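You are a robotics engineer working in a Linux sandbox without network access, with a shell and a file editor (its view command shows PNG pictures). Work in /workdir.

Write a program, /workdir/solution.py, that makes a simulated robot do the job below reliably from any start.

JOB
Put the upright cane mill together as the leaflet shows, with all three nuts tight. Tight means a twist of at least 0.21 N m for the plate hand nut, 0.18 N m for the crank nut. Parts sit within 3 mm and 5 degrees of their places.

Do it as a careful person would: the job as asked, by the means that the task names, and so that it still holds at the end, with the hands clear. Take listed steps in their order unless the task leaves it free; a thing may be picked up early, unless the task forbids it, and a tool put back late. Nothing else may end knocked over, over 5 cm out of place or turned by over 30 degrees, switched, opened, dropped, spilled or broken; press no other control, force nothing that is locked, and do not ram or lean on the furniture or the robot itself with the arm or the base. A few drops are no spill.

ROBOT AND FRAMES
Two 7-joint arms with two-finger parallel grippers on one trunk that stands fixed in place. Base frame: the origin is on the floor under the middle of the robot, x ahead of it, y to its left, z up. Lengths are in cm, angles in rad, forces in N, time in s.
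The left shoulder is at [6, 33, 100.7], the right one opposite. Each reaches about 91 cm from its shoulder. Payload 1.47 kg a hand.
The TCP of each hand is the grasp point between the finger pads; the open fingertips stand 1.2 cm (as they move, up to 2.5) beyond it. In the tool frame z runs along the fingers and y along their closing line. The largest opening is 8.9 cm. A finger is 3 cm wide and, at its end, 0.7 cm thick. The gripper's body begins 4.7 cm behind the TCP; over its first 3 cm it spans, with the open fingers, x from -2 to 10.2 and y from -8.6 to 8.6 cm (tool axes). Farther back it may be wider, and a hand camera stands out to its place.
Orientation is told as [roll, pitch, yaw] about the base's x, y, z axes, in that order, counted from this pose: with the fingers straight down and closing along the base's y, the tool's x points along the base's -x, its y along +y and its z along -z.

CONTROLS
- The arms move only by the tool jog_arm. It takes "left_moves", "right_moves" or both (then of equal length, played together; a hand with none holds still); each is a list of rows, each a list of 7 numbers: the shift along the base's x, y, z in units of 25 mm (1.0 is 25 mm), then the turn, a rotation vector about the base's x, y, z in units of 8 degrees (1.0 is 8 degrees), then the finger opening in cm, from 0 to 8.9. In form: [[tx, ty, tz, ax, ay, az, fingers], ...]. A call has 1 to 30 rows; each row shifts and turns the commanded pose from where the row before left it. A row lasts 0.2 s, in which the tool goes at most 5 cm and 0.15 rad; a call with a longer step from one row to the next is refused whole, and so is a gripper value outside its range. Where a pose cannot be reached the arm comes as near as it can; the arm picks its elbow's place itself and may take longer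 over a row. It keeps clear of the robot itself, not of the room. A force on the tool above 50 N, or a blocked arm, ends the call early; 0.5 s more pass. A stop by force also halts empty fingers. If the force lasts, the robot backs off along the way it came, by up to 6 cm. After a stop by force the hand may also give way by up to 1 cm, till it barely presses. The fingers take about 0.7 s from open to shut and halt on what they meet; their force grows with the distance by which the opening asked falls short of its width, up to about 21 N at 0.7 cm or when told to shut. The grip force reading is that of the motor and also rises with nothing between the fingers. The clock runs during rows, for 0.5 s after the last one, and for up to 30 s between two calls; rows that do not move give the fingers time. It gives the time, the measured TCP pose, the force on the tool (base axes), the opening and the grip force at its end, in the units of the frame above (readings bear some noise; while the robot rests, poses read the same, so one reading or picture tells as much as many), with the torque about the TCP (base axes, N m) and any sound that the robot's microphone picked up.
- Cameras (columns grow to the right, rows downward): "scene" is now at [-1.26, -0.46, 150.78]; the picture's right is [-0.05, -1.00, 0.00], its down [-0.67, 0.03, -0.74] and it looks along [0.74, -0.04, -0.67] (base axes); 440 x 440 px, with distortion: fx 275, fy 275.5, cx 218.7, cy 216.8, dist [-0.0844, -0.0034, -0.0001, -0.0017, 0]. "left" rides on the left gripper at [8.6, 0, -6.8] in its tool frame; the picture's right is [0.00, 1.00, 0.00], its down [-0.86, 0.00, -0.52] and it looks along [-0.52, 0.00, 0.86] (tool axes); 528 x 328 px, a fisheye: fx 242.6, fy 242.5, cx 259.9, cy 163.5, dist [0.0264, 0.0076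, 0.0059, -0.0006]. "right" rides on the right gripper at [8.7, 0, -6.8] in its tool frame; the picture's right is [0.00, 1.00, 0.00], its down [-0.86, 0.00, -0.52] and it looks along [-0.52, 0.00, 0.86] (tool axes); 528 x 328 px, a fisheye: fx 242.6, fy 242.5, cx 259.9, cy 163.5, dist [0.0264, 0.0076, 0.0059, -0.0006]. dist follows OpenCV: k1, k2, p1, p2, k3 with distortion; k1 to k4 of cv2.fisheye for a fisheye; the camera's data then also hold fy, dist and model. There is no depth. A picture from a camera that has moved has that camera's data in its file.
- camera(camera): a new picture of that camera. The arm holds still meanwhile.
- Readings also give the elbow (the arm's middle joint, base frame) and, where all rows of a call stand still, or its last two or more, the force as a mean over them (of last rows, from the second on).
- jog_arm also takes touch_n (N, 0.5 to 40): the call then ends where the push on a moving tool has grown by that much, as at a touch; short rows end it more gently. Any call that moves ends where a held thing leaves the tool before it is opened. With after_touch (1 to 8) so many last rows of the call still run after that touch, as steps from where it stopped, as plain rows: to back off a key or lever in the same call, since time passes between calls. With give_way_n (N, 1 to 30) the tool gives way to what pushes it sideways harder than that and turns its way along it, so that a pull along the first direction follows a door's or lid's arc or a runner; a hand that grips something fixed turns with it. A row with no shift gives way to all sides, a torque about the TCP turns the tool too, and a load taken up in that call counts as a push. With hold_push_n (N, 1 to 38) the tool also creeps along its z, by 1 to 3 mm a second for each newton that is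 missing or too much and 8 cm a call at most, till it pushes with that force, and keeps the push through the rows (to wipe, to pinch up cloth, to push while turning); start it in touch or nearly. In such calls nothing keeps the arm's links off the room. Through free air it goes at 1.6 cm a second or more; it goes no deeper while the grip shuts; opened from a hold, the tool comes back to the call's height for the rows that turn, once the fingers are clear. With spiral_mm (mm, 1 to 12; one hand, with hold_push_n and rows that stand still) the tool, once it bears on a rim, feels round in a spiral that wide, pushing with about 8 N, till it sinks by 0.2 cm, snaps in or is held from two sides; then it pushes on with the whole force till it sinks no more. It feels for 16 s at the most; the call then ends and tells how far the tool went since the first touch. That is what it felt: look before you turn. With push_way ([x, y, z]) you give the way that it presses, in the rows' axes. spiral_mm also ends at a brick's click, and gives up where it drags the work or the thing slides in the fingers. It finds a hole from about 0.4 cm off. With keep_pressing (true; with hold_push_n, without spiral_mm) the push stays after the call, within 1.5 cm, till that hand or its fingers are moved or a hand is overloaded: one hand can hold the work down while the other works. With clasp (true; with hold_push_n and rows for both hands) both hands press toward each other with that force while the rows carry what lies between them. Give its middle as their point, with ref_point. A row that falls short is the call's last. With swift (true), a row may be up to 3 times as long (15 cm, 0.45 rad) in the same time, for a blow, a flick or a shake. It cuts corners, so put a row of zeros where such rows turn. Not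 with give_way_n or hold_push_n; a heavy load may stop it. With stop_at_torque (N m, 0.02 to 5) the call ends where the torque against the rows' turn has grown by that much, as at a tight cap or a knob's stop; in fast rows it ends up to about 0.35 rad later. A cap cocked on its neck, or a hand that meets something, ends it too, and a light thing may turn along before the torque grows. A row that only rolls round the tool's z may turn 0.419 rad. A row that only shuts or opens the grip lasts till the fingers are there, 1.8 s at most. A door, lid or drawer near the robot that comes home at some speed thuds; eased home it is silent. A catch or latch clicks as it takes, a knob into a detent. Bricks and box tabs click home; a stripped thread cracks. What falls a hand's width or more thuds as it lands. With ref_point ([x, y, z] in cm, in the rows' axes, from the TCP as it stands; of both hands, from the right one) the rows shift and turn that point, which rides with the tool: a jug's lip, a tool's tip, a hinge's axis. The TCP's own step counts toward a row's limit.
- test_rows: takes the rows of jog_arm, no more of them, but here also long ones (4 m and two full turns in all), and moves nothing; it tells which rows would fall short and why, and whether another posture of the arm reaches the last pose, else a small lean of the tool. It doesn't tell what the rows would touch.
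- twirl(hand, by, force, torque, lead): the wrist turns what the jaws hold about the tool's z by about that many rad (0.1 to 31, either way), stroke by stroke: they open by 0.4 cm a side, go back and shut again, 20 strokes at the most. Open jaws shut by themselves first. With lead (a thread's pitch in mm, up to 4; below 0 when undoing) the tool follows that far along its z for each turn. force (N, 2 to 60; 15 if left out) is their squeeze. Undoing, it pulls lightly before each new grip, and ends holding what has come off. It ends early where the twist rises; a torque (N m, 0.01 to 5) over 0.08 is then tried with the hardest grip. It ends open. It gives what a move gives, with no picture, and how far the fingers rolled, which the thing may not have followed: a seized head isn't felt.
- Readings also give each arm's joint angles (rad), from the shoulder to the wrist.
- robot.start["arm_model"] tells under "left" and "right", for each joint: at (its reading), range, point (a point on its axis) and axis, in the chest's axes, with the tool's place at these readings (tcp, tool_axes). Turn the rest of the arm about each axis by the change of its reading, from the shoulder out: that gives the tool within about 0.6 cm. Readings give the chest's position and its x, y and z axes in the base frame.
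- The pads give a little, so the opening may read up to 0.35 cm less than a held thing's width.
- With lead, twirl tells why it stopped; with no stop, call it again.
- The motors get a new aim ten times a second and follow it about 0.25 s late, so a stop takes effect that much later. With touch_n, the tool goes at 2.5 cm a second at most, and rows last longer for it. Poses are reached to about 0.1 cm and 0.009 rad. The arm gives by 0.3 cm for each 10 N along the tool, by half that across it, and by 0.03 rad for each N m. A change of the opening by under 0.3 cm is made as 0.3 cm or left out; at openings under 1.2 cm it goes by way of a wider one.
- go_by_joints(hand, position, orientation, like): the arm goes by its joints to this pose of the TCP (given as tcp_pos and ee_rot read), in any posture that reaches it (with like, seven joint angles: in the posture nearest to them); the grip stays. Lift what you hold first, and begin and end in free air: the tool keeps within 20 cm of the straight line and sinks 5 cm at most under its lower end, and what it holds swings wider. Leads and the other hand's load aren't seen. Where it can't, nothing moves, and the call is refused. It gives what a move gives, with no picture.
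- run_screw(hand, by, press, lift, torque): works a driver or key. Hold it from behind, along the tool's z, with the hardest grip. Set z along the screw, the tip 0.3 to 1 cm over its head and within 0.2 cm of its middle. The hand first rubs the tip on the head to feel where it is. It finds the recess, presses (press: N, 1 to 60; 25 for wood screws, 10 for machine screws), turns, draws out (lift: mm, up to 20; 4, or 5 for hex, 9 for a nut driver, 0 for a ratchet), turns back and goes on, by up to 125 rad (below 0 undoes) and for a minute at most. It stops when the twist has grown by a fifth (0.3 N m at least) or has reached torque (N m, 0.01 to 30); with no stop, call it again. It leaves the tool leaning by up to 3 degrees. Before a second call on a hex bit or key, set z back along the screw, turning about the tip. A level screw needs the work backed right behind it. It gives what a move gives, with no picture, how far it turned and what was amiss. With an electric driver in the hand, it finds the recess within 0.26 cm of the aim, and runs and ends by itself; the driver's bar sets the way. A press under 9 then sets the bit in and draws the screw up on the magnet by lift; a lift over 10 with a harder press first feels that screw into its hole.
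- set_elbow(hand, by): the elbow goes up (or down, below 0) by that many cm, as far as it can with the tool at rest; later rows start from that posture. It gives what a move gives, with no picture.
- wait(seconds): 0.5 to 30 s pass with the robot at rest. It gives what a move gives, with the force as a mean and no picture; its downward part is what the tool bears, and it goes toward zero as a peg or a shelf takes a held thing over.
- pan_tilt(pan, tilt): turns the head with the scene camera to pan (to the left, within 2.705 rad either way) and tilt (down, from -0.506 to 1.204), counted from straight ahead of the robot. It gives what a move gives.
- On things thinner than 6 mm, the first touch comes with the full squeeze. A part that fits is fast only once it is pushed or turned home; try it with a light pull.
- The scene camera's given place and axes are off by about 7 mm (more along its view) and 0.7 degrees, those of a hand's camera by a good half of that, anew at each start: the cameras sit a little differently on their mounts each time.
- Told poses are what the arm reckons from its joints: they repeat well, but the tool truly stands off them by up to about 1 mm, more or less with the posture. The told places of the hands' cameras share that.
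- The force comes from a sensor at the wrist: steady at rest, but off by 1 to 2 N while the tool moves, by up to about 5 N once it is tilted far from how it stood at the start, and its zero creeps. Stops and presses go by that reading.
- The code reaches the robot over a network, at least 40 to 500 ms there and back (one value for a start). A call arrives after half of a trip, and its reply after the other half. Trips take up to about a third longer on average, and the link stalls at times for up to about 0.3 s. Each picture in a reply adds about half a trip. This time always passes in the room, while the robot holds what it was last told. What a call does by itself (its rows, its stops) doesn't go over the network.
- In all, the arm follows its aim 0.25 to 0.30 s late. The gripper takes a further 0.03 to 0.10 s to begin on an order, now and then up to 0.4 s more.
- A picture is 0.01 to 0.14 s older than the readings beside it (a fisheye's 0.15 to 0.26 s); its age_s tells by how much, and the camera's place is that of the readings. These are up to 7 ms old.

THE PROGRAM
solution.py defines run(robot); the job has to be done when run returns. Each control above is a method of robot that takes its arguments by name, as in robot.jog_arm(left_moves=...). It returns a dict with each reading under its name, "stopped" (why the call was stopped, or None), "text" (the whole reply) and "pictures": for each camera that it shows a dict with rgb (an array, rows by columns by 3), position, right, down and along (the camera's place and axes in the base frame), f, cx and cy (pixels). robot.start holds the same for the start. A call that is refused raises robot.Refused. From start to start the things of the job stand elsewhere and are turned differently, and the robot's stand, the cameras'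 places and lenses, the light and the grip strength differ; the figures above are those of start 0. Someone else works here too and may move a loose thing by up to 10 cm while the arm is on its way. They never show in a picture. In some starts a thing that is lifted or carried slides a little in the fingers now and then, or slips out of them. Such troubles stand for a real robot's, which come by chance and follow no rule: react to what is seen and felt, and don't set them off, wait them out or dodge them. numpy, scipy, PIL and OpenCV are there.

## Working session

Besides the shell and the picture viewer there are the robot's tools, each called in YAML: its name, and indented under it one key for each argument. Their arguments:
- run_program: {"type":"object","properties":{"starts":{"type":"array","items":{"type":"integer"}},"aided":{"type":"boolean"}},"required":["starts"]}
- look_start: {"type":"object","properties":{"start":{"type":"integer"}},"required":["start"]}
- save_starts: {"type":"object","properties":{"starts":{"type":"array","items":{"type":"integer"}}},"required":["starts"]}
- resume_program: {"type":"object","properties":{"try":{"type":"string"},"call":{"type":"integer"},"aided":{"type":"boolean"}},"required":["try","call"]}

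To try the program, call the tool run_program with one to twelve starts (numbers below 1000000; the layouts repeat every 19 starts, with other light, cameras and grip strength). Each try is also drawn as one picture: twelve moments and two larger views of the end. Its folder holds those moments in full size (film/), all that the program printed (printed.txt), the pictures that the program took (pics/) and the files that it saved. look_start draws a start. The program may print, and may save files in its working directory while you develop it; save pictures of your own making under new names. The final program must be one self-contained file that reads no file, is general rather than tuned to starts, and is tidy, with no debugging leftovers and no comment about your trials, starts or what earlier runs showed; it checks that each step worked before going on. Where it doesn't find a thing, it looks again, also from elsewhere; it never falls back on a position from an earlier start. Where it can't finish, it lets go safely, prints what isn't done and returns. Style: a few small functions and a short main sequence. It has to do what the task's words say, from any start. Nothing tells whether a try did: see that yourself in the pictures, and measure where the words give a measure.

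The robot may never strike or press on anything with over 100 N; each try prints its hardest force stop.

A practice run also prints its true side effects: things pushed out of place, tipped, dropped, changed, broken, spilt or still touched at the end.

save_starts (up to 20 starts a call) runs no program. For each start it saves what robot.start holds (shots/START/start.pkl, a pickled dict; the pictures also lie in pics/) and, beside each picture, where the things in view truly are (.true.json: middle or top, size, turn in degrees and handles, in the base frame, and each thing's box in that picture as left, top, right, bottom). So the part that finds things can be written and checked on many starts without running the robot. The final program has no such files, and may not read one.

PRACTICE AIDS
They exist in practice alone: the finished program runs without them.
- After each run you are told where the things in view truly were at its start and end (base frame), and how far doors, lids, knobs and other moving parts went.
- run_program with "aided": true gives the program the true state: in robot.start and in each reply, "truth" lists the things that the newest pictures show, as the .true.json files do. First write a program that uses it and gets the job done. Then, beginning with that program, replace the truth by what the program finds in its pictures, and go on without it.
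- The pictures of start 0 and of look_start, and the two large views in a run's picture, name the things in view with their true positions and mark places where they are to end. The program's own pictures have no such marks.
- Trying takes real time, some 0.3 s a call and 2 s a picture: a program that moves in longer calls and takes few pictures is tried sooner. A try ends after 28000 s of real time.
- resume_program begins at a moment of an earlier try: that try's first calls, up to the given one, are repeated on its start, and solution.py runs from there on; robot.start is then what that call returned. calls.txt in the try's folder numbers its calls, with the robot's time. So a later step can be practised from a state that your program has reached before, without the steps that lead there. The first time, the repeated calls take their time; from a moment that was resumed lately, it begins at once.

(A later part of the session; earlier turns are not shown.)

```bash
cd /workdir && sed -n 1,420p solution.py
```

```text
"""Assemble the upright cane mill in the leaflet's order.

Lengths are in cm and angles in degrees. A place is [x, y, z, yaw] in the base frame.
"""
import itertools
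from collections import namedtuple
from contextlib import suppress
from functools import cache, cached_property, partial

import cv2
import numpy as np
from scipy.ndimage import maximum_filter, median_filter
from scipy.optimize import least_squares
from scipy.spatial.transform import Rotation

# The mill, counted from the mouth of the driving roller's socket; x points away from the spout.
SOCKETS = np.array([[0, 0, 0], [-3.214, -3.83, 0], [-3.214, 3.83, 0]])
STUDS = np.array([[-0.6, 7.82, 0], [-0.6, -7.82, 0]])
GUIDE_SOCKET, SPOUT = np.array([-3.9, 0, 0]), np.array([-8, 0, 0])
BASE_HEIGHT, PLATE_TOP, JOURNAL_TOP, STUD_TOP, CRANK_TOP, SHAFT_TOP = 3.4, 9.0, 10.1, 10.6, 12.6, 13.8
LEDGES = -BASE_HEIGHT, -1.1, 0.0, 7.5, PLATE_TOP  # what a part can fall on: table, rack, base, gears, plate
RIB, KNOB, TOOTH = np.array([-3.5, 0, 0]), np.array([7.6, 0, 4.2]), 360 / 14

# A part is located by its upper face, height above its foot. It is held at hold above its foot, across its width.
Part = namedtuple("Part", "name number material height hold width tilt bore")
BUSH = Part("bush", 6, "brass", 2.2, 1.6, 2.64, 10, 0.5)
SLEEVE = Part("spacer sleeve", 2, "black", 8.0, 6.2, 2.2, 20, 0.445)
HAND_NUT = Part("plate hand nut", 2, "black", 1.9, 1.0, 3.0, 20, 0.41)
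CRANK_NUT = Part("crank nut", 1, "brass", 1.7, 1.05, 2.66, 20, 0.31)
GUIDE = Part("cane guide", 1, "steel", 7.8, 5.4, 1.35, 14, None)
ROLLER = Part("roller", 3, "wood", 8.5, 9.3, 1.0, 20, None)
PLATE = Part("top plate", 1, "red", 1.0, 1.75, 1.0, 20, None)
CRANK = Part("crank", 1, "steel", 1.2, 0.7, 2.4, 20, None)
RINGS = BUSH, SLEEVE, HAND_NUT, CRANK_NUT
TIGHT = {HAND_NUT: 0.21, CRANK_NUT: 0.18}

# A fallen part: the slopes its axis can rest at, and its sections (from, to, radius, material) from where it is held.
Lying = namedtuple("Lying", "slopes sections")
LYING = {BUSH: Lying((0, 21, -90), [(-0.5, 0.5, 1.32, "brass"), (-1.7, -0.5, 0.9, "brass")]),
         HAND_NUT: Lying((0, 39, -90), [(-0.6, 0.6, 1.5, "black"), (-1.3, -0.6, 0.75, "black")]),
         CRANK_NUT: Lying((0, 39, -90), [(-0.55, 0.55, 1.32, "brass"), (-1.15, -0.55, 0.65, "brass")]),
         SLEEVE: Lying((0,), [(-4, 4, 1.1, "black")]),
         GUIDE: Lying((0,), [(-3.4, 2.8, 0.72, "steel"), (-5, -3.4, 0.45, "steel")]),
         CRANK: Lying((0,), [(-1.9, 1.9, 1.1, "wood"), (-3.4, -2.2, 1.1, "steel")]),
         ROLLER: Lying((4,), [(-3.1, 2.9, 2.2, "wood"), (2.9, 3.7, 2.4, "steel"), (3.7, 6.2, 0.4, "steel"),
                              (-4.9, -3.1, 0.4, "steel")])}

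# A step of the leaflet; seat is where the part's foot belongs, in the mill's axes.
Step = namedtuple("Step", "hand verb part seat do")

UP = np.array([0.0, 0.0, 1.0])
FINGERTIP = np.array([0.0, 0.0, 2.45])
WIDE, ABOVE, ACROSS, ASLANT = 8.9, 20.0, 24.0, 14.5
STROKE, KNOB_HELD_AT, LAID_AT = (95, -35), 85, -160


class Trouble(Exception):
    """A step did not work."""


def turn(degrees, axis="z"):
    return Rotation.from_euler(axis, degrees, degrees=True).as_matrix()


def attitude(heading, tilt):
    """Tool axes with the camera on the side of the heading and the fingers leaning that way."""
    return turn(heading + 180) @ turn(tilt, "y") @ np.diag([-1.0, 1.0, -1.0])


def on(place, offset):
    """Points given in a thing's own axes, in the base frame."""
    return place[:3] + np.asarray(offset, float) @ turn(place[3]).T


def bearing(vector):
    return np.degrees(np.arctan2(vector[1], vector[0]))


def wrap(angle, period=360):
    return (angle + period / 2) % period - period / 2


def sin(degrees):
    return np.sin(np.radians(degrees))


def apart(a, b):
    return np.linalg.norm(np.asarray(a)[..., :2] - np.asarray(b)[..., :2], axis=-1)


# ---------------------------------------------------------------- seeing

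def blur(image, width):
    return cv2.GaussianBlur(image, (0, 0), width)


def disc(size):
    return cv2.getStructuringElement(cv2.MORPH_ELLIPSE, (size, size))


class View:
    """A hand camera's picture; mount is the camera's shift and turn from its told pose."""

    def __init__(self, picture, mount):
        self.picture, self.rgb = picture, picture["rgb"].astype(np.float32)
        self.mounted(mount)

    def mounted(self, mount):
        told = Rotation.from_matrix(np.column_stack([self.picture[k] for k in ("right", "down", "along")]))
        self.eye = self.picture["position"] + told.apply(mount[:3])
        self.axes = (told * Rotation.from_rotvec(mount[3:])).as_matrix()
        return self

    def pixel(self, points):
        p = self.picture
        q = (np.asarray(points, float) - self.eye) @ self.axes
        off = np.hypot(q[..., 0], q[..., 1]) + 1e-12
        angle = np.arctan2(off, q[..., 2])
        bent = angle * np.polyval([*p["dist"][::-1], 1], angle ** 2)
        return q[..., :2] * (bent / off)[..., None] * [p["f"], p["fy"]] + [p["cx"], p["cy"]]

    def sample(self, image, points):
        uv = self.pixel(points).astype(np.float32)
        values = cv2.remap(image, uv if uv.ndim == 3 else uv.reshape(1, -1, 2), None, cv2.INTER_CUBIC)
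        return values.reshape(uv.shape[:-1] + image.shape[2:])

    def colour(self, points):
        return self.sample(self.rgb, points).clip(0, 255)

    def shows(self, material, points):
        return self.sample(self.materials[material], points).clip(0, 1)

    @cached_property
    def materials(self):
        """Masks of what the parts are made of, within the green table top."""
        rgb = blur(self.rgb, 0.6)
        red, green, blue = np.moveaxis(rgb, -1, 0)
        table = (green > 1.25 * red + 2) & (blue > 1.1 * red)
        light = green / np.median(np.append(green[table], 100))
        grey = ~table & (rgb.min(-1) > 0.7 * rgb.max(-1) - 4)
        warm = (blue < 0.65 * green) & (red > 0.55 * green)
        top = cv2.morphologyEx(np.uint8(table & (light > 0.7)), cv2.MORPH_OPEN, np.ones((5, 5)))
        if top.any():
            cv2.fillConvexPoly(top, cv2.convexHull(cv2.findNonZero(top)), 1)
        glaring = (red > 245) & (blue < 235) | (light > 1.15) & (blue < 0.9 * red)
        masks = {"brass": warm | glaring, "wood": warm & (red > 1.4 * green), "red": is_red(rgb),
                 "black": grey & (light < 0.85), "steel": grey & (light > 0.72), "table": top}
        return {name: np.float32(mask * top) for name, mask in masks.items()}

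    def cut_out(self, grid):
        """What stands out from the table and the red castings on a level grid, with blurred edges cut halfway."""
        rgb = self.colour(grid)
        teal = blur(rgb[..., 2] - rgb[..., 0], 1)
        around = cv2.morphologyEx(blur(teal, 2), cv2.MORPH_CLOSE, np.ones((49, 49)))
        rough = np.float32((teal < 0.4 * around.clip(20)) & ~is_red(blur(rgb, 1)))
        inside, outside = cv2.erode(rough, np.ones((5, 5))), cv2.erode(1 - rough, np.ones((3, 3)))
        unlike = [np.linalg.norm(rgb - blur(rgb * side[..., None], 2) / (blur(side, 2)[..., None] + 1e-9), axis=2)
                  for side in (inside, outside)]
        return np.maximum(inside, (1 - outside) * (unlike[0] < unlike[1]))

    def at_height(self, point, z):
        """Where the line of sight through a point meets a level."""
        ray = point[:3] - self.eye
        return self.eye + ray * (z - self.eye[2]) / ray[2]

    def in_line(self, points, things):
        """Which points of a level lie in line of sight with one of the things, given as (part, place)."""
        hidden = np.zeros(points.shape[:-1], bool)
        for part, place in things:
            radius = 0 if part is PLATE else 2.6 if part is ROLLER else 1.6
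            for point in on(place, np.linspace(0 * UP, KNOB if part is CRANK else -part.height * UP, 6)):
                hidden |= apart(points, self.at_height(point, points.flat[2])) < radius
        return hidden


def circle(radius, centres=((0, 0, 0),), hole=True, count=48):
    """An outline: edge points and, for each, the way to its brighter side."""
    angles = np.arange(count) * 2 * np.pi / count
    out = np.column_stack([np.cos(angles), np.sin(angles), 0 * angles])
    return np.hstack([[c + radius * out, out if hole else -out] for c in centres])


def polygon(corners, hole=False):
    """The outline of a polygon whose corners run anticlockwise."""
    corners = np.array([[*c, 0] for c in corners], float)
    edges = []
    for a, b in zip(corners, np.roll(corners, -1, 0)):
        length = np.linalg.norm(b - a)
        inward = np.cross(UP, b - a) / length
        edges += [(a + s * (b - a), -inward if hole else inward) for s in np.linspace(0.2, 0.8, 4 + int(3 * length))]
    return np.array(edges).transpose(1, 0, 2)


CASTING = circle(0.95, SOCKETS)
GEAR = circle(2.17, hole=False, count=84)
GUIDE_TOP = polygon([(-0.67, -0.65), (0.42, -0.65), (0.78, 0), (0.42, 0.65), (-0.67, 0.65)])
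CRANK_ARM = polygon([(0, -1.22), (6, -0.95), (6, 0.95), (0, 1.22)])
CRANK_ARM = CRANK_ARM[:, abs(CRANK_ARM[1, :, 1]) > 0.5]
CRANK_HOLE = polygon([(-0.43, -0.43), (0.43, -0.43), (0.43, 0.43), (-0.43, 0.43)], hole=True)
OUTLINES = {PLATE: CASTING, ROLLER: GEAR, GUIDE: GUIDE_TOP, CRANK: np.hstack([CRANK_ARM, CRANK_HOLE, CRANK_HOLE])}

Fit = namedtuple("Fit", "place swell quality")


def edge_offsets(view, points, normals, reach, any_edge=False):
    """How far along each normal the edge lies, and whether there is a clear one."""
    steps = np.arange(-reach, reach + 0.01, 0.02)
    light = (view.colour(points[:, None] + normals[:, None] * steps[:, None]) / 255) ** 2
    slope = cv2.GaussianBlur(np.diff(light, axis=1), (9, 1), 2)
    slope = np.linalg.norm(slope if any_edge else slope.clip(0), axis=2)
    peak = slope.max(1)
    weight = np.clip(slope - 0.6 * peak[:, None], 0, None)
    offsets = weight @ (steps[:-1] + 0.01) / (weight.sum(1) + 1e-12)
    clear = (peak > 0.12 * np.percentile(peak, 75)) & (peak > 0.012 * light.max((1, 2)) + 1e-4)
    return offsets, clear & (abs(offsets) < 0.85 * reach)


def fit(view, outline, place, reach=0.35):
    """Slide and turn a level outline onto the edges in the picture."""
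    place, swell = np.array([*place, 0.0][:4], float), 0.0
    for span in (reach, min(reach, 0.28), min(reach, 0.22)):
        arms, normals = outline @ turn(place[3]).T
        offsets, clear = edge_offsets(view, place[:3] + arms + swell * normals, normals, span)
        model = np.column_stack([normals[:, :2], np.cross(arms, normals)[:, 2], np.ones(len(arms))])
        weight = clear * 1.0
        for scale in (0.3, 0.15, 0.08, 0.05, 0.04, 0.04):
            step = np.linalg.lstsq(model * weight[:, None], offsets * weight, rcond=1e-3)[0]
            miss = offsets - model @ step
            weight = clear / (1 + (miss / scale) ** 2)
        place += [step[0], step[1], 0, np.degrees(step[2])]
        swell += step[3]
    return Fit(place, swell, np.mean(clear & (abs(miss) < 0.06)))


def level_grid(centre, half):
    steps = np.arange(-round(10 * half), round(10 * half) + 1) / 10
    return np.stack(np.meshgrid(steps, steps, [0.0], indexing="ij"), -1)[:, :, 0] + centre[:3]


def peaks(grid, score, least):
    """The points of a grid where a score peaks; best first."""
    found = (score == maximum_filter(score, 15)) & (score > least)
    return grid[found][np.argsort(-score[found])][:60]


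def spots(view, centre, half, core, rim):
    """Points on a level that are darker than all round at the distance rim."""
    grid = level_grid(centre, half)
    image = np.log(view.colour(grid)[..., 0] + 15)
    smooth = blur(image, 1.2)
    around = [np.roll(smooth, np.rint(10 * p[:2]).astype(int), (0, 1)) for p in circle(rim, count=12)[0]]
    return peaks(grid, np.sort(around, axis=0)[1] - blur(image, 4 * core), 0.18)


def is_red(rgb):
    return (rgb[..., 0] > 1.25 * rgb[..., 1]) & (rgb[..., 0] - rgb[..., 1] > 2 * (rgb[..., 1] - rgb[..., 2]))


def colour_round(view, centre, radius):
    return np.median(view.colour(centre[:3] + circle(radius)[0]), axis=0)


def rim_seen(view, radius, centre, slack, hole=False):
    """The share of a rim, on the side where no flank shows, that lies where it should."""
    points, normals = circle(radius, [centre[:3]], not hole)
    far = np.argsort(normals @ (view.eye - centre[:3]))[:24]
    offsets, clear = edge_offsets(view, points[far], normals[far], 0.45, any_edge=True)
    return np.mean(clear & (abs(offsets) < slack))


def ring_at(view, ring, point, least=0.6):
    """The fit of a ring's bore near a point, if bore and rim are both as wide as they should be."""
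    bore = fit(view, circle(ring.bore), point)
    if bore.quality > least and abs(bore.swell) < 0.12 and rim_seen(view, ring.width / 2, bore.place, 0.17) > 0.6:
        return bore
    return None


def ring_near(view, ring, point):
    near = [spot for spot in spots(view, point, 2.5, 0.4, 0.85) if apart(spot, point) < 1.2]
    return next(filter(None, (ring_at(view, ring, spot, 0.45) for spot in near)), None)


def find_rings(view, centre, half):
    """Bushes, sleeves and nuts that stand on the table round a point of it, as (part, place)."""
    found = []
    for level, flank, rings in (2, 0.1, (BUSH, CRANK_NUT, HAND_NUT)), (8, 0.25, (SLEEVE,)):
        for point in spots(view, centre + level * UP, half, 0.4, 0.85):
            red, green, blue = face = colour_round(view, point, 0.85)
            alike = np.linalg.norm(view.colour(point + circle(2.1)[0]) - face, axis=1) < 12 + 0.17 * red
            if alike.mean() > flank or not 0.6 * red < green < 1.25 * red:
                continue
            brass = red > 175 or blue < 0.6 * red
            bores = {ring: ring_at(view, ring, view.at_height(point, centre[2] + ring.height))
                     for ring in rings if brass == (ring in (BUSH, CRANK_NUT))}
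            found += [(abs(bore.swell), ring, bore.place) for ring, bore in bores.items() if bore]
    kept = []
    for _, ring, place in sorted(found, key=lambda guess: guess[0]):
        if all(apart(view.at_height(place, other[2]), other) > 1 for _, other in kept):
            kept.append((ring, place))
    return kept


def find_casting(view, z, base):
    """The base or the top plate, by its three sockets; their spacing tells its height."""
    found = spots(view, np.array([*view.eye[:2], z]), 32, 0.9, 1.45)
    found = [fit(view, circle(0.95), p, 0.5) for p in found if is_red(colour_round(view, p, 1.45))]
    found = [complex(*f.place[:2]) for f in found if f.quality > 0.6 and abs(f.swell) < 0.25]
    pattern = SOCKETS[:, 0] + 1j * SOCKETS[:, 1]
    for trio in itertools.permutations(found, 3):
        scale, origin = np.polyfit(pattern, trio, 1)
        if not 0.75 < abs(scale) < 1.3 or abs(scale * pattern + origin - trio).max() > 0.2:
            continue
        rear = view.eye + (np.array([origin.real, origin.imag, z]) - view.eye) / abs(scale)
        place = np.array([*rear, np.degrees(np.angle(scale))])
        corners = view.colour(on(place, [[-5, 8, 0], [-5, -8, 0], [-6.3, 3, 0], [-6.3, -3, 0]]))
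        if (is_red(corners).sum() >= 3) == base:
            return place
    return None


def crank_at(view, point, outline, least):
    """The place of the crank whose hole is near a point, if it is there."""
    arms = {yaw: view.colour(on([*point[:3], yaw], CRANK_ARM[0] * 0.7)) for yaw in range(-180, 180, 4)}
    yaw = max(arms, key=lambda yaw: arms[yaw].min(1).mean())
    crank = fit(view, outline, [*point[:3], yaw])
    steel = arms[yaw].min(1) > 0.7 * arms[yaw].max(1) + 10
    return crank.place if crank.quality > least and abs(crank.swell) < 0.2 and steel.mean() > 0.6 else None


def find_crank(view, centre, half):
    """The crank on the table round a point of it, as a list of one (part, place) or none."""
    holes = spots(view, centre + CRANK.height * UP, half, 0.4, 0.85)
    found = (crank_at(view, hole, OUTLINES[CRANK], 0.7) for hole in holes)
    return [(CRANK, place) for place in found if place is not None][:1]


def find_steel(view, part, centre, half):
    """Rollers, by their gears, or the guide, by its top, on the level of a point."""
    core, yaws, least = (2.2, [0], 0.4) if part is ROLLER else (0.7, range(-180, 180, 30), 0.86)
    grid = level_grid(centre, half)
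    rgb = view.colour(grid)
    steel = (2 * rgb.min(2) - rgb.max(2)).clip(0)
    radii = apart(level_grid(UP, 3), UP)
    inside, outside = radii < core, abs(radii - core - 0.4) < 0.4
    score = cv2.filter2D(steel, -1, inside / inside.sum() - outside / outside.sum())
    found = [max((fit(view, OUTLINES[part], [*p, yaw]) for yaw in yaws), key=lambda f: f.quality)
             for p in peaks(grid, score, 35)[:16]]
    return [f.place for f in found if f.quality > least and abs(f.swell) < 0.12]


def tooth_yaw(view, gear):
    """The direction of one of a gear's teeth."""
    points, out = circle(2.42, [gear[:3]], count=168)
    rgb = view.colour(points)
    teeth = np.linalg.norm(rgb - median_filter(rgb, (13, 1), mode="wrap"), axis=1)
    return np.degrees(np.angle(teeth @ (out[:, 0] + 1j * out[:, 1]) ** 14)) / 14


@cache
def silhouette(part, yaw):
    """Weights for the sections of a lying part, and for a margin round them."""
    sections = LYING[part].sections
    size = max(max(-low, high, radius) for low, high, radius, _ in sections) + 1
    along, across, _ = np.moveaxis(level_grid(0 * UP, size) @ turn(yaw), -1, 0)
    blocks = np.float32([(low < along) & (along <= high) & (abs(across) < radius + 0.1)
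                         for low, high, radius, _ in sections])
    margin = cv2.dilate(blocks.sum(0), disc(11)) - blocks.sum(0)
    return blocks / blocks.sum(), margin / margin.sum()


def find_fallen(views, part, centre, half, least):
    """Where a part may lie on its side round a point of the ground, as (score, place); yaw is toward its top."""
    sections, scores = LYING[part].sections, []
    grid = level_grid(centre + sections[0][2] * UP, half)
    masks = [np.mean([view.shows(section[3], grid) for view in views], axis=0) for section in sections]
    for yaw in range(0, 360, 6):
        blocks, margin = silhouette(part, yaw)
        scores.append(sum(cv2.filter2D(mask, -1, block) for mask, block in zip(masks, blocks))
                      - cv2.filter2D(masks[0], -1, margin))
    scored = np.dstack([grid, 6 * np.argmax(scores, axis=0), np.max(scores, axis=0)])
    return [(found[4], found[:4]) for found in peaks(scored, scored[..., 4], least)]


def poses(ring):
    """For each way in which a ring can rest: yaw, slope, and the rims of its sections and of its bore's upper end."""
    slopes, sections = LYING[ring]
    for slope in slopes:
        end = sections[0][1] if slope >= 0 else sections[1][0]
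        rims = [circle(radius, [low * UP, high * UP], count=16)[0]
                for low, high, radius, _ in [*sections, (end, end, ring.bore, None)]]
        for yaw in range(0, 360, 6 if slope >= 0 else 360):
            posed = rims @ (turn(yaw) @ turn(90 - slope, "y")).T
            yield yaw, slope, posed - (posed[..., 2].min() + sections[0][2]) * UP


def shadow(rims, sight):
    """What the hulls of these rims hide of a level grid, seen from one direction."""
    shape = np.zeros((61, 61), np.float32)
    for rim in rims - rims[..., 2:] * sight / sight[2]:
        cv2.fillConvexPoly(shape, cv2.convexHull(np.int32(160 * (rim[:, 1::-1] + 3))), 1, shift=4)
    return shape


def resting(views, ring, place, known):
    """How a short ring rests near a place, by outline and bore from several sides: [x, y, z, yaw, slope]."""
    grid, found = level_grid(place, 4.5), []
    masks = [(2 * view.cut_out(grid) - 1) * view.shows("table", grid) * ~view.in_line(grid, known) for view in views]
    pits = [cv2.morphologyEx(np.log(view.colour(grid)[..., 0] + 15), cv2.MORPH_BLACKHAT, disc(15)) for view in views]
    for yaw, slope, rims in poses(ring):
        score = -9.0 * (apart(grid, place) > 1.7)
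        for view, mask, pit in zip(views, masks, pits):
            body, bore = shadow(rims[:2], view.eye - place[:3]), shadow(rims[2:], view.eye - place[:3])
            score += cv2.filter2D(mask, -1, body - 0.7 * (cv2.dilate(body, disc(7)) - body)) / 600
            score += (abs(slope) > 30) * 0.4 * cv2.filter2D(pit.clip(0, 1) - 0.2, -1, bore / bore.sum())
        found.append((score.max() / len(views), [*grid.reshape(-1, 3)[score.argmax()], yaw, slope]))
    return max(found)[1]


# ---------------------------------------------------------------- moving
```

```bash
cd /workdir && cat src/3_hand.py src/4_handling.py | head -600
```

```text
# ---------------------------------------------------------------- moving

class Hand:
    """One arm, steered by a point that rides with the tool: the fingertips or a held part's foot."""

    def __init__(self, robot, name, fitted):
        self.robot, self.name, self.reply, self.fitted = robot, name, robot.start, fitted
        self.side = 1 if name == "left" else -1
        self.mount, self.base, self.other = np.zeros(6), None, None
        self.mishaps, self.failed_grasps = 0, []
        self.rider, self.opening, self.taken_from = FINGERTIP, WIDE, None
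        self.aim, self.heading, self.tilt = self.pose(), 180.0, 0.0

    def read(self, key):
        return np.array(self.reply[f"{self.name}_{key}"], float)

    def pose(self):
        return self.read("tcp_pos"), Rotation.from_euler("xyz", self.read("ee_rot")).as_matrix() @ attitude(180, 0)

    def point(self, pose=None):
        tcp, axes = pose or self.pose()
        return tcp + axes @ self.rider

    def steer_by(self, point):
        tcp, axes = self.pose()
        self.rider = (point[:3] - tcp) @ axes

    def mill(self, offset, z=0.0):
        """A point given in the mill's axes, as this arm reckons it."""
        return on(self.base, offset) + z * UP

    def table(self, point):
        return np.array([*point[:2], self.base[2] - BASE_HEIGHT])

    def follow(self, share):
        """Rows count from the commanded pose, which is not told: draw its estimate toward the measured one."""
        (aim, aim_axes), (tcp, axes) = self.aim, self.pose()
        twist = Rotation.from_matrix(axes @ aim_axes.T).as_rotvec()
        self.aim = aim + share * (tcp - aim), Rotation.from_rotvec(share * twist).as_matrix() @ aim_axes
        if np.linalg.norm(twist) > 0.06:
            self.heading, self.tilt = wrap(bearing(axes[:, 1]) + 90), np.degrees(np.arcsin(axes[2, 0]))

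    def jog(self, rows, **options):
        """Play rows; tells why they were cut short, if so."""
        for first in range(0, len(rows), 30):
            chunk = [[*map(float, row), float(self.opening)] for row in rows[first:first + 30]]
            self.reply = self.robot.jog_arm(**{f"{self.name}_moves": chunk}, **options)
            if self.reply["stopped"]:
                break
        if self.reply["stopped"] or "hold_push_n" in options:
            self.follow(1)
        return self.reply["stopped"]

    def move(self, point, heading=None, tilt=None, step=3.0, swing=8.0, **options):
        """Take the steered point straight to a place while the tool turns about it."""
        start = np.array([*self.point(self.aim), self.heading, self.tilt])
        goal = np.array([*point[:3], self.heading if heading is None else heading, self.tilt if tilt is None else tilt])
        count = int(max(np.linalg.norm((goal - start)[:3]) / step, np.linalg.norm((goal - start)[3:]) / swing)) + 1
        rows = []
        for stage in np.linspace(start, goal, count + 1):
            axes = attitude(*stage[3:])
            tcp = stage[:3] - axes @ self.rider
            twist = Rotation.from_matrix(axes @ self.aim[1].T).as_rotvec(degrees=True)
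            pieces = int(np.linalg.norm(twist) / 8.3) + 1
            rows += [np.append((tcp - self.aim[0]) / 2.5, twist / 8) / pieces] * pieces
            self.aim, (self.heading, self.tilt) = (tcp, axes), stage[3:]
        return self.jog([*rows, np.zeros(6)], **options)

    def go(self, point, heading=None, tilt=None, **options):
        """A move through free air."""
        for _ in range(3):
            if self.move(point, heading, tilt, **options):
                raise Trouble(self.reply["stopped"])
            if np.linalg.norm(self.point() - point[:3]) < 0.3:
                return self.follow(0.1)
            self.follow(1)
        raise Trouble(f"the {self.name} hand falls short of its aim")

    def rise(self, z, **options):
        """Rise to a level, or as near to it as the arm reaches."""
        point = self.point(self.aim)
        if point[2] < z - 0.3 and self.move([*point[:2], z], **options):
            raise Trouble(self.reply["stopped"])

    def lower(self, point):
        """Go gently to a point, or as far as a touch."""
        return self.move(point, step=0.15, touch_n=3)

    def swing(self, point, heading, tilt):
        """Go by the joints. The told poses hold only while the arm keeps to one kind of posture."""
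        axes = attitude(heading, tilt)
        self.aim, self.heading, self.tilt = (point[:3] - axes @ self.rider, axes), heading, tilt
        try:
            self.reply = self.robot.go_by_joints(
                hand=self.name, position=self.aim[0].tolist(),
                orientation=Rotation.from_matrix(axes @ attitude(180, 0)).as_euler("xyz").tolist(),
                like=[0.2, 0.4, 0, 1.7, 0, 0.8, float(0.3 + self.side * np.radians(heading))])
        finally:
            arrived = np.linalg.norm(self.point() - point[:3]) < 1
            self.follow(0.3 if arrived else 1)
        if self.reply["stopped"] or not arrived:
            raise Trouble(self.reply["stopped"] or f"the {self.name} hand falls short of its aim")

    def get_clear(self):
        self.rise(self.base[2] + ABOVE)

    def beyond(self, tips, heading, tilt):
        """By how much a pose lies beyond the arm's reach."""
        along = attitude(heading, tilt)[:, 2]
        wrist = tips[:3] - 27.15 * along - [6, 33 * self.side, 100.7]
        return np.hypot(wrist @ along, np.linalg.norm(np.cross(wrist, along)) - 7.6) - 63.5

    def over(self, point, heading, tilt):
        """The point in reach on the level above the mill that is nearest to being over a point."""
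        point = np.array([*point[:2], self.base[2] + ABOVE])
        short = self.beyond(point + attitude(heading, tilt) @ (FINGERTIP - self.rider), heading, tilt)
        return point - [1.3 * max(0, short), 0, 0]

    def travel(self, point, heading, tilt, wary=False):
        """Go to a point by way of the level above the mill. Wary, or after a mishap, it comes down feeling its way."""
        self.get_clear()
        above = self.over(point, heading, tilt)
        try:
            self.swing(above, heading, tilt)
        except self.robot.Refused:
            self.go((self.point() + above) / 2 - [3, 0, 0], (self.heading + heading) / 2, (self.tilt + tilt) / 2)
            self.swing(above, heading, tilt)
        wary = wary or self.mishaps and point[2] < self.base[2] + SHAFT_TOP
        self.go(point, **({"step": 1, "touch_n": 6} if wary else {}))

    def park(self):
        self.travel(self.mill([-16, 42 * self.side, ABOVE]), 0, 31)

    def grip(self, opening):
        self.opening = opening
        self.jog(np.zeros((3, 6)))
        return float(self.read("width"))

    def release(self, gap=0.9):
        self.grip(min(WIDE, float(self.read("width")) + gap))
        self.rider, self.taken_from = FINGERTIP, None

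    def look(self):
        return View(self.robot.camera(camera=self.name)["pictures"][self.name], self.mount)

    def look_down(self, point):
        """A picture from high above a point, or from as near as its reach and the other hand allow."""
        self.get_clear()
        self.opening, aside = WIDE, max(-ACROSS, (point[1] - self.base[1]) * self.side)
        self.travel(self.over([point[0] - 2.7, self.base[1] + aside * self.side], 0, 31), 0, 31)
        return self.look()


def find_base(hand):
    for x, y in (55, -5), (60, -15), (60, 5), (48, -10):
        hand.swing([x, y, 98], 0, 31)
        base = find_casting(hand.look(), 77, True)
        if base is not None:
            return base
    raise Trouble("the mill's base is not to be seen")


def calibrate(hand, base):
    """Find how the camera sits on the hand, and where the base is, from views all round it and from a touch."""
    sights, hand.base = [], base
    hand.swing(hand.mill([-5, 0, ABOVE]), 0, 31)
    for x, y, heading, tilt in [(-5, 0, 0, 45), (-3, 10, 0, 20), (-3, -7, 0, 20), (-7, 0, 50, 20), (-9, 0, -10, 5),
                                (-3, 3, -70, 20), (-5, 4, -120, 10), (-7, 0, -160, -25)]:
        hand.go(on(base, [x, y * hand.side, STUD_TOP + 3]), heading * hand.side, tilt)
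        view = hand.look()
        seen = find_casting(view, base[2], True)
        for socket in SOCKETS if seen is not None else []:
            hole = fit(view, circle(0.94), on(seen, socket))
            if hole.quality > 0.8:
                sights.append((view, socket, view.pixel(hole.place[:3])))

    def misses(guess, felt):
        seen = [view.mounted(guess[4:]).pixel(on(guess[:4], socket)) - pixel for view, socket, pixel in sights]
        return np.concatenate([*seen, guess[4:7] * 0.4, guess[7:] * 25, 10 * (guess[2] - np.array(felt))])

    solve = partial(least_squares, misses, [*base, *hand.mount], loss="soft_l1", f_scale=0.4, x_scale="jac")
    best = solve(args=[[]])
    if len(sights) < 15 or np.std(best.fun) > 0.8:
        raise Trouble(f"the {hand.name} camera could not be calibrated on the base")
    hand.base, hand.opening = best.x[:4], 2.7
    hand.travel(hand.mill(1.7 * UP), 0, 20)
    if not hand.lower(hand.mill(-0.7 * UP)):
        raise Trouble("the base is not felt where it was seen")
    hand.base, hand.mount = np.split(solve(args=[[hand.point()[2] - 1.5 * sin(20)]]).x, [4])
    log("cal", best.x, np.std(best.fun), hand.point()[2] - 1.5 * sin(20), [*hand.base.round(4).tolist(), *hand.mount.round(5).tolist()])


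def get_ready(left, right):
    """Find the mill, and calibrate each hand on it."""
    for hand in right, left:
        hand.swing([52, 40 * hand.side, 100], 0, 31)
    base = find_base(right)
    for hand in right, left:
        try:
            calibrate(hand, base)
        except Trouble:
            hand.get_clear()
            calibrate(hand, find_base(hand))
        hand.park()


def posts(hand, things):
    """Points on the sides of the mill and of the loose things, which the gripper has to miss."""
    shapes = {ROLLER: [(0 * UP, 2.8), (6.3 * UP, 0.6)],
              CRANK: [(0 * UP, 1.2), ([3.5, 0, 0], 1.2), (KNOB, 1.2)],
              PLATE: [([-1.5, y, 0], 3) for y in (-6.5, 0, 6.5)] + [(RIB + 2 * UP, 1.4)]}
    rounds = [(hand.mill(stud, STUD_TOP), 0.5) for stud in STUDS] + [(hand.mill(SPOUT), 1.7)]
    rounds += [(hand.mill([x, y, 0]), 1.3) for x in (-5.4, -1.5, 2.2) for y in (-8.8, -4.4, 0, 4.4, 8.8)]
    for part, place in things + hand.fitted:
        rounds += [(on(place, top), radius) for top, radius in shapes.get(part, [(0 * UP, part.width / 2)])]
    return np.vstack([circle(radius, [top - depth * UP for depth in np.arange(0, top[2] - hand.table(top)[2])],
                             count=12)[0] for top, radius in rounds])


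def clearance(tips, heading, tilt, opening, points, shut=0):
    """The least gap between the points and the closing fingers, their links, the gripper's body and the camera."""
    x, y, z = ((points - tips) @ attitude(heading, tilt)).T
    half = opening / 2
    blocks = [(-1.5, 1.5, half + 0.7, 0), (-1.5, 1.5, half + 1.35, 1), (-1, 1, half + 3.2, 4.8), (-1, 1, half + 5, 6.2),
              (-3, 3, 5.3, 7), (0, 11, 1.3, 9), (-5.9, 0, 1.7, 10.8)]
    return min(np.max([back - x, x - front, abs(y) - side, (low < 4) * shut / 2 - abs(y), z + low], axis=0).min()
               for back, front, side, low in blocks)


# ---------------------------------------------------------------- handling parts

def lookouts(hand):
    """Pictures of the table, beginning with this hand's side of the mill."""
    for x, y in (-15, 21), (-2, 28), (-17, 2), (-21, 33), (4, 14), (4, 41), (-9, 47), (1, 0), (-13, -11):
        yield hand.look_down(hand.mill([x, y * hand.side, 0]))


def over_mill(hand, point):
    x, y, _ = (point[:3] - hand.base[:3]) @ turn(hand.base[3])
    return -6.5 < x < 3.3 and abs(y) < 9.8


class Stock:
    """The loose parts that have been seen standing, as (part, place), and from how far aside each was seen."""

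    def __init__(self, hand):
        self.hand, self.things, self.sightings = hand, [], []

    def add(self, view):
        below = self.hand.table(view.eye)
        found = find_crank(view, below, 26) + find_rings(view, below, 26)
        found += [(part, place) for part, z in ((ROLLER, 8.8), (GUIDE, 8.5))
                  for place in find_steel(view, part, below + z * UP, 24)]
        plate = find_casting(view, below[2] + PLATE.height, False)
        if plate is not None and plate[2] < self.hand.base[2]:
            found.append((PLATE, np.append(view.at_height(plate, below[2] + PLATE.height), plate[3])))
        self.sightings += [(part, place, apart(place, below)) for part, place in found
                           if not over_mill(self.hand, place)]
        self.things = []
        for part, place, _ in sorted(self.sightings, key=lambda sighting: sighting[2]):
            if all(kind is not part or apart(place, other) > 1.5 for kind, other in self.things):
                self.things.append((part, place))

    def sure(self, doubted=None):
        """Those on whose place two pictures agree. A ring on its head looks upright unless it is seen aslant."""
        asides = [[aside for kind, seen, aside in self.sightings if kind is part and apart(seen, place) < 0.5]
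                  for part, place in self.things]
        return [(part, place) for (part, place), aside in zip(self.things, asides)
                if len(aside) > 1 and (part is not doubted or max(aside) > ASLANT)]


def survey(hand, wanted):
    """The places of the wanted parts, each with the points of what stands round it."""
    stock = Stock(hand)
    for count, view in enumerate(lookouts(hand)):
        stock.add(view)
        if count > hand.mishaps // 2 and any(part is wanted for part, _ in stock.sure()):
            break
    log("survey", count, "".join(sorted(CODE[k] for k, p in stock.sure())), "".join(sorted(CODE[k] for k, p in stock.things)))
    for things in stock.sure(), stock.things:
        found = [(place, posts(hand, [thing for thing in stock.things if apart(thing[1], place) > 1.5]))
                 for part, place in things if part is wanted]
        if found:
            return found
    raise Trouble(f"no {wanted.name} is to be seen")


def worth(hand, tips, heading, tilt, points, ample=1.5):
    """How good a grasp is: in reach, with room round it, the wrist little turned. After mishaps the choice varies."""
    if hand.beyond(tips + 4 * UP, heading, tilt) > 0:
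        return -9
    room = clearance(tips, heading, tilt, hand.opening, points, hand.opening - 1.4)
    return min(room, 0.7) + np.random.rand() / 5 if hand.mishaps > 1 else min(room, ample) - abs(heading) / 400


def grasp(hand, name, width, tips, foot, slack=0.4):
    """Close on a part with the fingertips at a point; from then on the hand is steered by the part's foot."""
    hand.move(tips, step=0.5, touch_n=6)
    if abs(hand.grip(0) - width) > slack:
        raise Trouble(f"the {name} is not between the fingers")
    hand.steer_by(foot)
    hand.rider[1] = (foot - tips) @ hand.pose()[1][:, 1]
    hand.taken_from = hand.point(), hand.heading, hand.tilt
    log("grasp", name, foot, hand.heading, hand.rider)


def take(hand, part, place, offset=(0, 0, 0)):
    """Take an upright part whose upper face is at a place."""
    grasp(hand, part.name, part.width, on(place, offset) + (part.hold - part.height) * UP, place[:3] - part.height * UP)


def take_ring(hand, ring):
    """Take the one of these rings that is easiest to get at; gives the points of what stands round."""
    found = survey(hand, ring)
    hand.opening, down = ring.width + 1.2, (ring.hold - ring.height) * UP
    (place, points), heading = max(itertools.product(found, range(-90, 91, 10)),
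                                   key=lambda way: worth(hand, way[0][0][:3] + down, way[1], ring.tilt, way[0][1]))
    hand.travel(place[:3] + 2 * UP, heading, ring.tilt, worth(hand, place[:3], heading, ring.tilt, points) < 0.5)
    seen = ring_near(hand.look(), ring, place)
    if not seen:
        raise Trouble(f"the {ring.name} is no longer where it was")
    hand.go(seen.place[:3] + UP)
    take(hand, ring, seen.place)
    return points


def look_closer(hand, part, place, heading, height, points):
    """A part's exact place, seen from straight above: from a height, or from higher up where things are in the way."""
    hand.opening, tips = WIDE, on([*place[:3], heading], [-4.9, 0, height])
    while clearance(tips, heading, part.tilt, WIDE, points) < 1.5:
        tips += UP
    hand.travel(tips, heading, part.tilt)
    view, nudges = hand.look(), itertools.product((0, -0.4, 0.4), (0, -0.4, 0.4), [0], [0])
    seen = max((fit(view, OUTLINES[part], place + nudge, 0.5) for nudge in nudges), key=lambda guess: guess.quality)
    log("closer", part.name, seen.place, round(seen.swell, 2), round(seen.quality, 2))
    if seen.quality < 0.45 or abs(seen.swell) > 0.1:
        raise Trouble(f"the {part.name} is no longer where it was")
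    return seen.place


def glide(hand, goal, heading, points, spine=0 * UP):
    """Carry the held part over a point, no higher than the things on the way call for. A long one has a spine."""
    way = np.linspace([*hand.point()[:2], hand.heading], [*goal[:2], heading], 25)
    hang, width = (FINGERTIP - hand.rider) @ attitude(0, hand.tilt).T, hand.read("width")
    for z in hand.table(goal)[2] + np.arange(3.5, 20):
        if all(clearance(on([x, y, z, yaw], hang), yaw, hand.tilt, width, points) > 0.8
               and (apart(points[points[:, 2] > z - 0.8, None], on([x, y, z, yaw], spine)) > 2.9).all()
               for x, y, yaw in way[1:]):
            break
    hand.rise(z, step=0.8)
    hand.go([*goal[:2], hand.point(hand.aim)[2]], heading)


def lane(hand, point):
    """The point abreast of this one on a way that passes before the mill and bends away from the table's edge."""
    front, bend = hand.base[0] - 13, max(0, abs(point[1] - hand.base[1]) - 10) / 5
    return [np.clip(point[0], front, front + bend), point[1]]


def carry(hand, mouth, heading, points, spine=0 * UP):
    """Bring the held part low along the lane, and from there over a point."""
    glide(hand, lane(hand, hand.point()), hand.heading, points, spine)
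    glide(hand, lane(hand, mouth), heading, points, spine)
    hand.rise(mouth[2] + 2)
    hand.go([*mouth[:2], hand.point(hand.aim)[2]])


def check_hold(hand, part, yaw):
    """Allow for how far the held part has slid down in the fingers; gives the yaw that it is seen to have."""
    face, view = hand.point() + part.height * UP, hand.look()
    seen = fit(view, circle(part.bore) if part.bore else OUTLINES[part], [*face, yaw], 0.5)
    sight, shift = [view.eye - face, seen.place[:3] - face] @ turn(hand.heading)
    log("held", part.name, face, shift[:2], round(seen.place[3] - yaw, 1), round(seen.swell, 2), round(seen.quality, 2)); truth(hand.robot, part.name, face)
    if seen.quality < 0.2:
        raise Trouble(f"the {part.name} has shifted in the fingers")
    if shift[0] > 0.18 and seen.quality > 0.35 and abs(seen.swell) < 0.1:
        hand.steer_by(hand.point() - min(1, shift[0] * sight[2] / sight[0]) * UP)
    return seen.place[3]


def feel_round(hand, push):
    hand.jog(np.zeros((3, 6)), hold_push_n=push, spiral_mm=3, push_way=[0, 0, -1])


def push_home(hand, part, seat, depth):
    """Lower the held part's foot from depth above its seat. Where it hangs, feel round: lightly first, lest it tip."""
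    hand.go(seat + (depth + 1.2) * UP, step=1)
    goal = seat - 0.2 * UP
    for slack, push in (0.25, 3), (0.3, 3), (0.4, 8), (0.6, 8), (0.6, 8), (0.6, 8):
        hand.lower(goal)
        log("touch", hand.point() - seat)
        if hand.read("width") < part.width - 0.45:
            raise Trouble(f"the {part.name} slipped out of the fingers")
        if hand.point()[2] < seat[2] + min(slack, 0.6 * depth):
            return
        feel_round(hand, push)
        goal[:2] = hand.point()[:2].clip(seat[:2] - 0.2, seat[:2] + 0.2)
        hand.move([*goal[:2], hand.point()[2]], step=0.15)
    raise Trouble(f"the {part.name} does not go home")


def sits(hand, part, seat):
    """The place of the part's upper face, if it is seen with its foot at a point of the mill."""
    face = np.append(seat + part.height * UP, hand.base[3])
    for offset in [-7, 0, 0], [5, 4 * hand.side, 0], [0, 0, 0]:
        view = hand.look_down(seat + offset)
        if part in (*RINGS, PLATE):
            holes, rim, inner = (on(face, SOCKETS), 0.95, 1.45) if part is PLATE else ([face[:3]], part.width / 2, 0.85)
            share = np.mean([rim_seen(view, rim, hole, 0.22, part is PLATE) for hole in holes])
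            good = (share > (0.65 if part is BUSH else 0.45)
                    and view.shows(part.material, circle(inner, holes)[0]).mean() > 0.6)
            log("sits", part.name, share.round(2), face, view.shows(part.material, circle(inner, holes)[0]).mean().round(2))
        elif part is CRANK:
            seen = crank_at(view, face, CRANK_ARM, 0.55)
            log("sits", part.name, int(seen is not None), seen)
            good = seen is not None
            face[3] = seen[3] if good else 0
        else:
            seen = fit(view, OUTLINES[part], face)
            log("sits", part.name, round(seen.quality, 2), seen.place - face, round(seen.swell, 2))
            good = seen.quality > 0.5 and apart(seen.place, face) < 0.35 and abs(seen.swell) < 0.12
        truth(hand.robot, part.name, face)
        if good:
            return face
    return None


def put_back(hand):
    """Return what the hand holds to where it was taken from, and get clear."""
    if hand.taken_from and hand.read("width") > 0.5:
        foot, heading, tilt = hand.taken_from
        hand.move(hand.point() + 3 * UP, step=0.5)
        hand.travel(foot + 3.5 * UP, heading, tilt)
        if hand.lower(foot - 0.3 * UP) and hand.point()[2] > foot[2] + 1:
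            feel_round(hand, 8)
    hand.release()
    hand.get_clear()


# ---------------------------------------------------------------- picking up what has fallen

def fitted_at(hand, point):
    """The fitted parts that could be taken for a fallen one at a point: on the mill, not those below it."""
    return [(part, face) for part, face in hand.fitted if face[2] > point[2] - 1 or not over_mill(hand, point)]


def strays(hand, view, hints, known):
    """Those (score, place) that are in reach, and not in line with a known thing."""
    return [(score, place) for score, place in hints if -ACROSS < (place[1] - hand.base[1]) * hand.side < 55
            and hand.beyond(place, 0, 31) < 0 and not view.in_line(place, known + fitted_at(hand, place))]


def fallen_near(hand, part, point, known):
    """The part that lies or stands on its head near a point, as a place and slope for each way it can be taken."""
    views = [hand.look_down(point[:3] + [-abs(y) / 4, y, 0]) for y in (15 * hand.side, -10 * hand.side, 0)]
    stock, slopes = Stock(hand), LYING[part].slopes
    short = len(slopes) > 1
    for view in views:
        stock.add(view)
    grounds = [np.array([*point[:2], hand.base[2] + z]) for z in LEDGES]
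    ground = max(grounds, key=lambda ground: max([score for score, place in find_fallen(views, part, ground, 10, 0.3)
                                                  if apart(place, point) < 4], default=0) - ground[2] / 200)
    known = known + stock.sure(part)
    found = find_fallen(views, part, ground, 10, 0.46) if short else find_fallen([view], part, ground, 10, 0.53)
    log("near", point, ground[2], [(round(float(s), 2), p.round(1).tolist()) for s, p in found[:2]]); truth(hand.robot, part.name, point)
    for _, place in strays(hand, view, found, known):
        if apart(place, point) < 4:
            known += fitted_at(hand, place)
            *middle, yaw, slope = resting(views, part, place, known) if short else [*place, *slopes]
            period = 20 if slope < 0 else 180 if part is SLEEVE else 360
            return [np.array([*middle, yaw + more, slope]) for more in range(0, 360, period)]
    return []


def seek_fallen(hand, part, stock):
    """Unless all parts of this kind are accounted for, search all round for the fallen one."""
    views, tried = [], []
    for view in lookouts(hand):
        views.append(view)
        stock.add(view)
        if sum(kind is part for kind, _ in stock.sure(part) + hand.fitted) >= part.number and hand.mishaps < 4:
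            log("all there", len(views))
            return []
    deck = hand.base[2] + PLATE_TOP * any(kind is PLATE for kind, _ in hand.fitted)
    hints = [(score, place) for view in views for z in (hand.table(view.eye)[2], deck) for score, place
             in strays(hand, view, find_fallen([view], part, np.append(view.eye[:2], z), 20, 0.6), stock.sure(part))]
    log("hints", [(round(float(s), 2), p.round().tolist()) for s, p in sorted(hints, key=lambda h: -h[0])[:4]])
    for _, hint in sorted(hints, key=lambda hint: -hint[0]):
        if len(tried) < 4 and all(apart(hint, other) > 3 for other in tried):
            tried.append(hint)
            places = fallen_near(hand, part, hint, stock.sure(part))
            if places:
                return places
    return []


def ways_to_take(hand, part, places, points):
    """Grasps of a fallen part, across its axis or, for a ring, end to end, as (merit, tips, heading, tilt, width)."""
    low, high, radius, _ = LYING[part].sections[0]
    skews = [(0, 0), (-20, 0.8), (20, 0.8)] + [(90, 0.6)] * (part in RINGS)
    for place, shove, (skew, cost), back, tilt in itertools.product(places, (0, -1, 1), skews, (0, 180), (20, 0, -20)):
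        offset = [0, 0.8 * shove] if skew == 90 else [max(1.1, high / 2) * shove, 0]
        tips, heading = on(place, [*offset, max(0.6 - radius, -0.9)]), wrap(place[3] + skew + back)
        width = max(2 * radius, (high - low) * (skew == 90))
        hand.opening = width + 1.3
        cost += sum(max(0, 1 - apart(tips, failed) / 5) for failed in hand.failed_grasps + hand.other.failed_grasps
                    if abs(wrap(heading - failed[3], 180)) < 30) + apart(tips, place) / high / 4 + abs(tilt) / 100
        if abs(heading + 20 * hand.side) < 115 and hand.beyond(tips + 4 * UP, heading, tilt) <= 0:
            yield worth(hand, tips, heading, tilt, points, 0.7) - cost, tips, heading, tilt, width


def shift_fallen(hand, part, places, spot, points):
    """Take a fallen part in the best way that has not failed yet, and lay it down at a place."""
    place, radius, ways = places[0], LYING[part].sections[0][2], list(ways_to_take(hand, part, places, points))
    if not ways:
        raise Trouble(f"the {part.name} lies beyond the {hand.name} hand's reach")
    _, tips, heading, tilt, width = max(ways, key=lambda way: way[0])
    log("shift", tips, heading, tilt, _)
    hand.opening = min(WIDE, width + 1.3)
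    hand.failed_grasps.append([*tips, heading])
    hand.travel(tips + (radius + 2.5) * UP, heading, tilt, wary=True)
    grasp(hand, part.name, width, tips, place[:3] - radius * UP, slack=1.1)
    hand.failed_grasps.clear()
    askew = 180 if len(places) > 1 else 90 * round((place[3] - heading) / 90)
    glide(hand, spot, wrap(spot[3] - askew + 45 * hand.side) - 45 * hand.side, points)
    hand.lower(spot[:3] - 1.5 * UP)
    hand.release(1.6)


def stand_up(hand, part, place, home, points):
    """Take a fallen part with the fingers aslant and swing it upright, onto the table or into its hole in the rack."""
    slope, sections = place[4], LYING[part].sections
    radius, foot = sections[0][2], min(section[0] for section in sections)
    tips = on(place, [-1 if slope < 0 else max(-0.7, foot + 1), 0, max(1.1 - radius, -0.7)])
    hand.opening = 2 * radius + 1.6
    hand.travel(tips + 4.5 * UP, wrap(place[3]), -40)
    grasp(hand, part.name, 2 * radius, tips, on(place, [foot * sin(90 - slope), 0, foot * sin(slope)]), slack=0.7)
    hand.rise(hand.table(place)[2] + 5, step=0.8)
    hand.go(hand.table(place) + 5 * UP, hand.base[3], 50 - max(0, slope), swing=5)
    if home and part in (GUIDE, ROLLER):
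        carry(hand, home[0] + 2 * UP, hand.heading, points)
        push_home(hand, part, home[0], 2)
    else:
        hand.lower(hand.table(place) - 0.5 * UP)
    hand.release(2.4)


def size_up(hand, part):
    """The places of a fallen part, a free place for it before the mill, and the points of what stands round."""
    stock = Stock(hand)
    places = seek_fallen(hand, part, stock)
    points = posts(hand, [thing for thing in stock.things if all(apart(thing[1], place) > 1.5 for place in places)])
    free = [hand.table(hand.mill([-15, y * hand.side, 0])) for y in (0, -4, 4, -8, 8, 12, 16, 20, 24, 28)]
    room = 11 if part is CRANK else 5.5
    spot = max(free, key=lambda spot: min(room, apart(points, spot).min()))
    return places, np.append(spot, LAID_AT * hand.side), points


def lend_hand(helper, part):
    """Let the other hand look for a fallen part on its side of the mill and bring it to the middle."""
    helper.other.park()
    try:
        places, spot, points = size_up(helper, part)
        if places:
            shift_fallen(helper, part, places, spot, points)
    finally:
        put_back(helper)
        helper.park()


def recover(hand, part, home):
    """If such a part has fallen over, lay it before the mill, its top toward the robot, and stand it up."""
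    if hand.mishaps % 3 == 0:
        lend_hand(hand.other, part)
    places, spot, points = size_up(hand, part)
    for _ in range(8):
        if not places:
            return
        ready = [place for place in places if apart(place, spot) < 2 and abs(wrap(place[3] - spot[3])) < 17]
        if ready:
            stand_up(hand, part, ready[0], home, points)
        else:
            shift_fallen(hand, part, places, spot, points)
        places = fallen_near(hand, part, spot, [])
```

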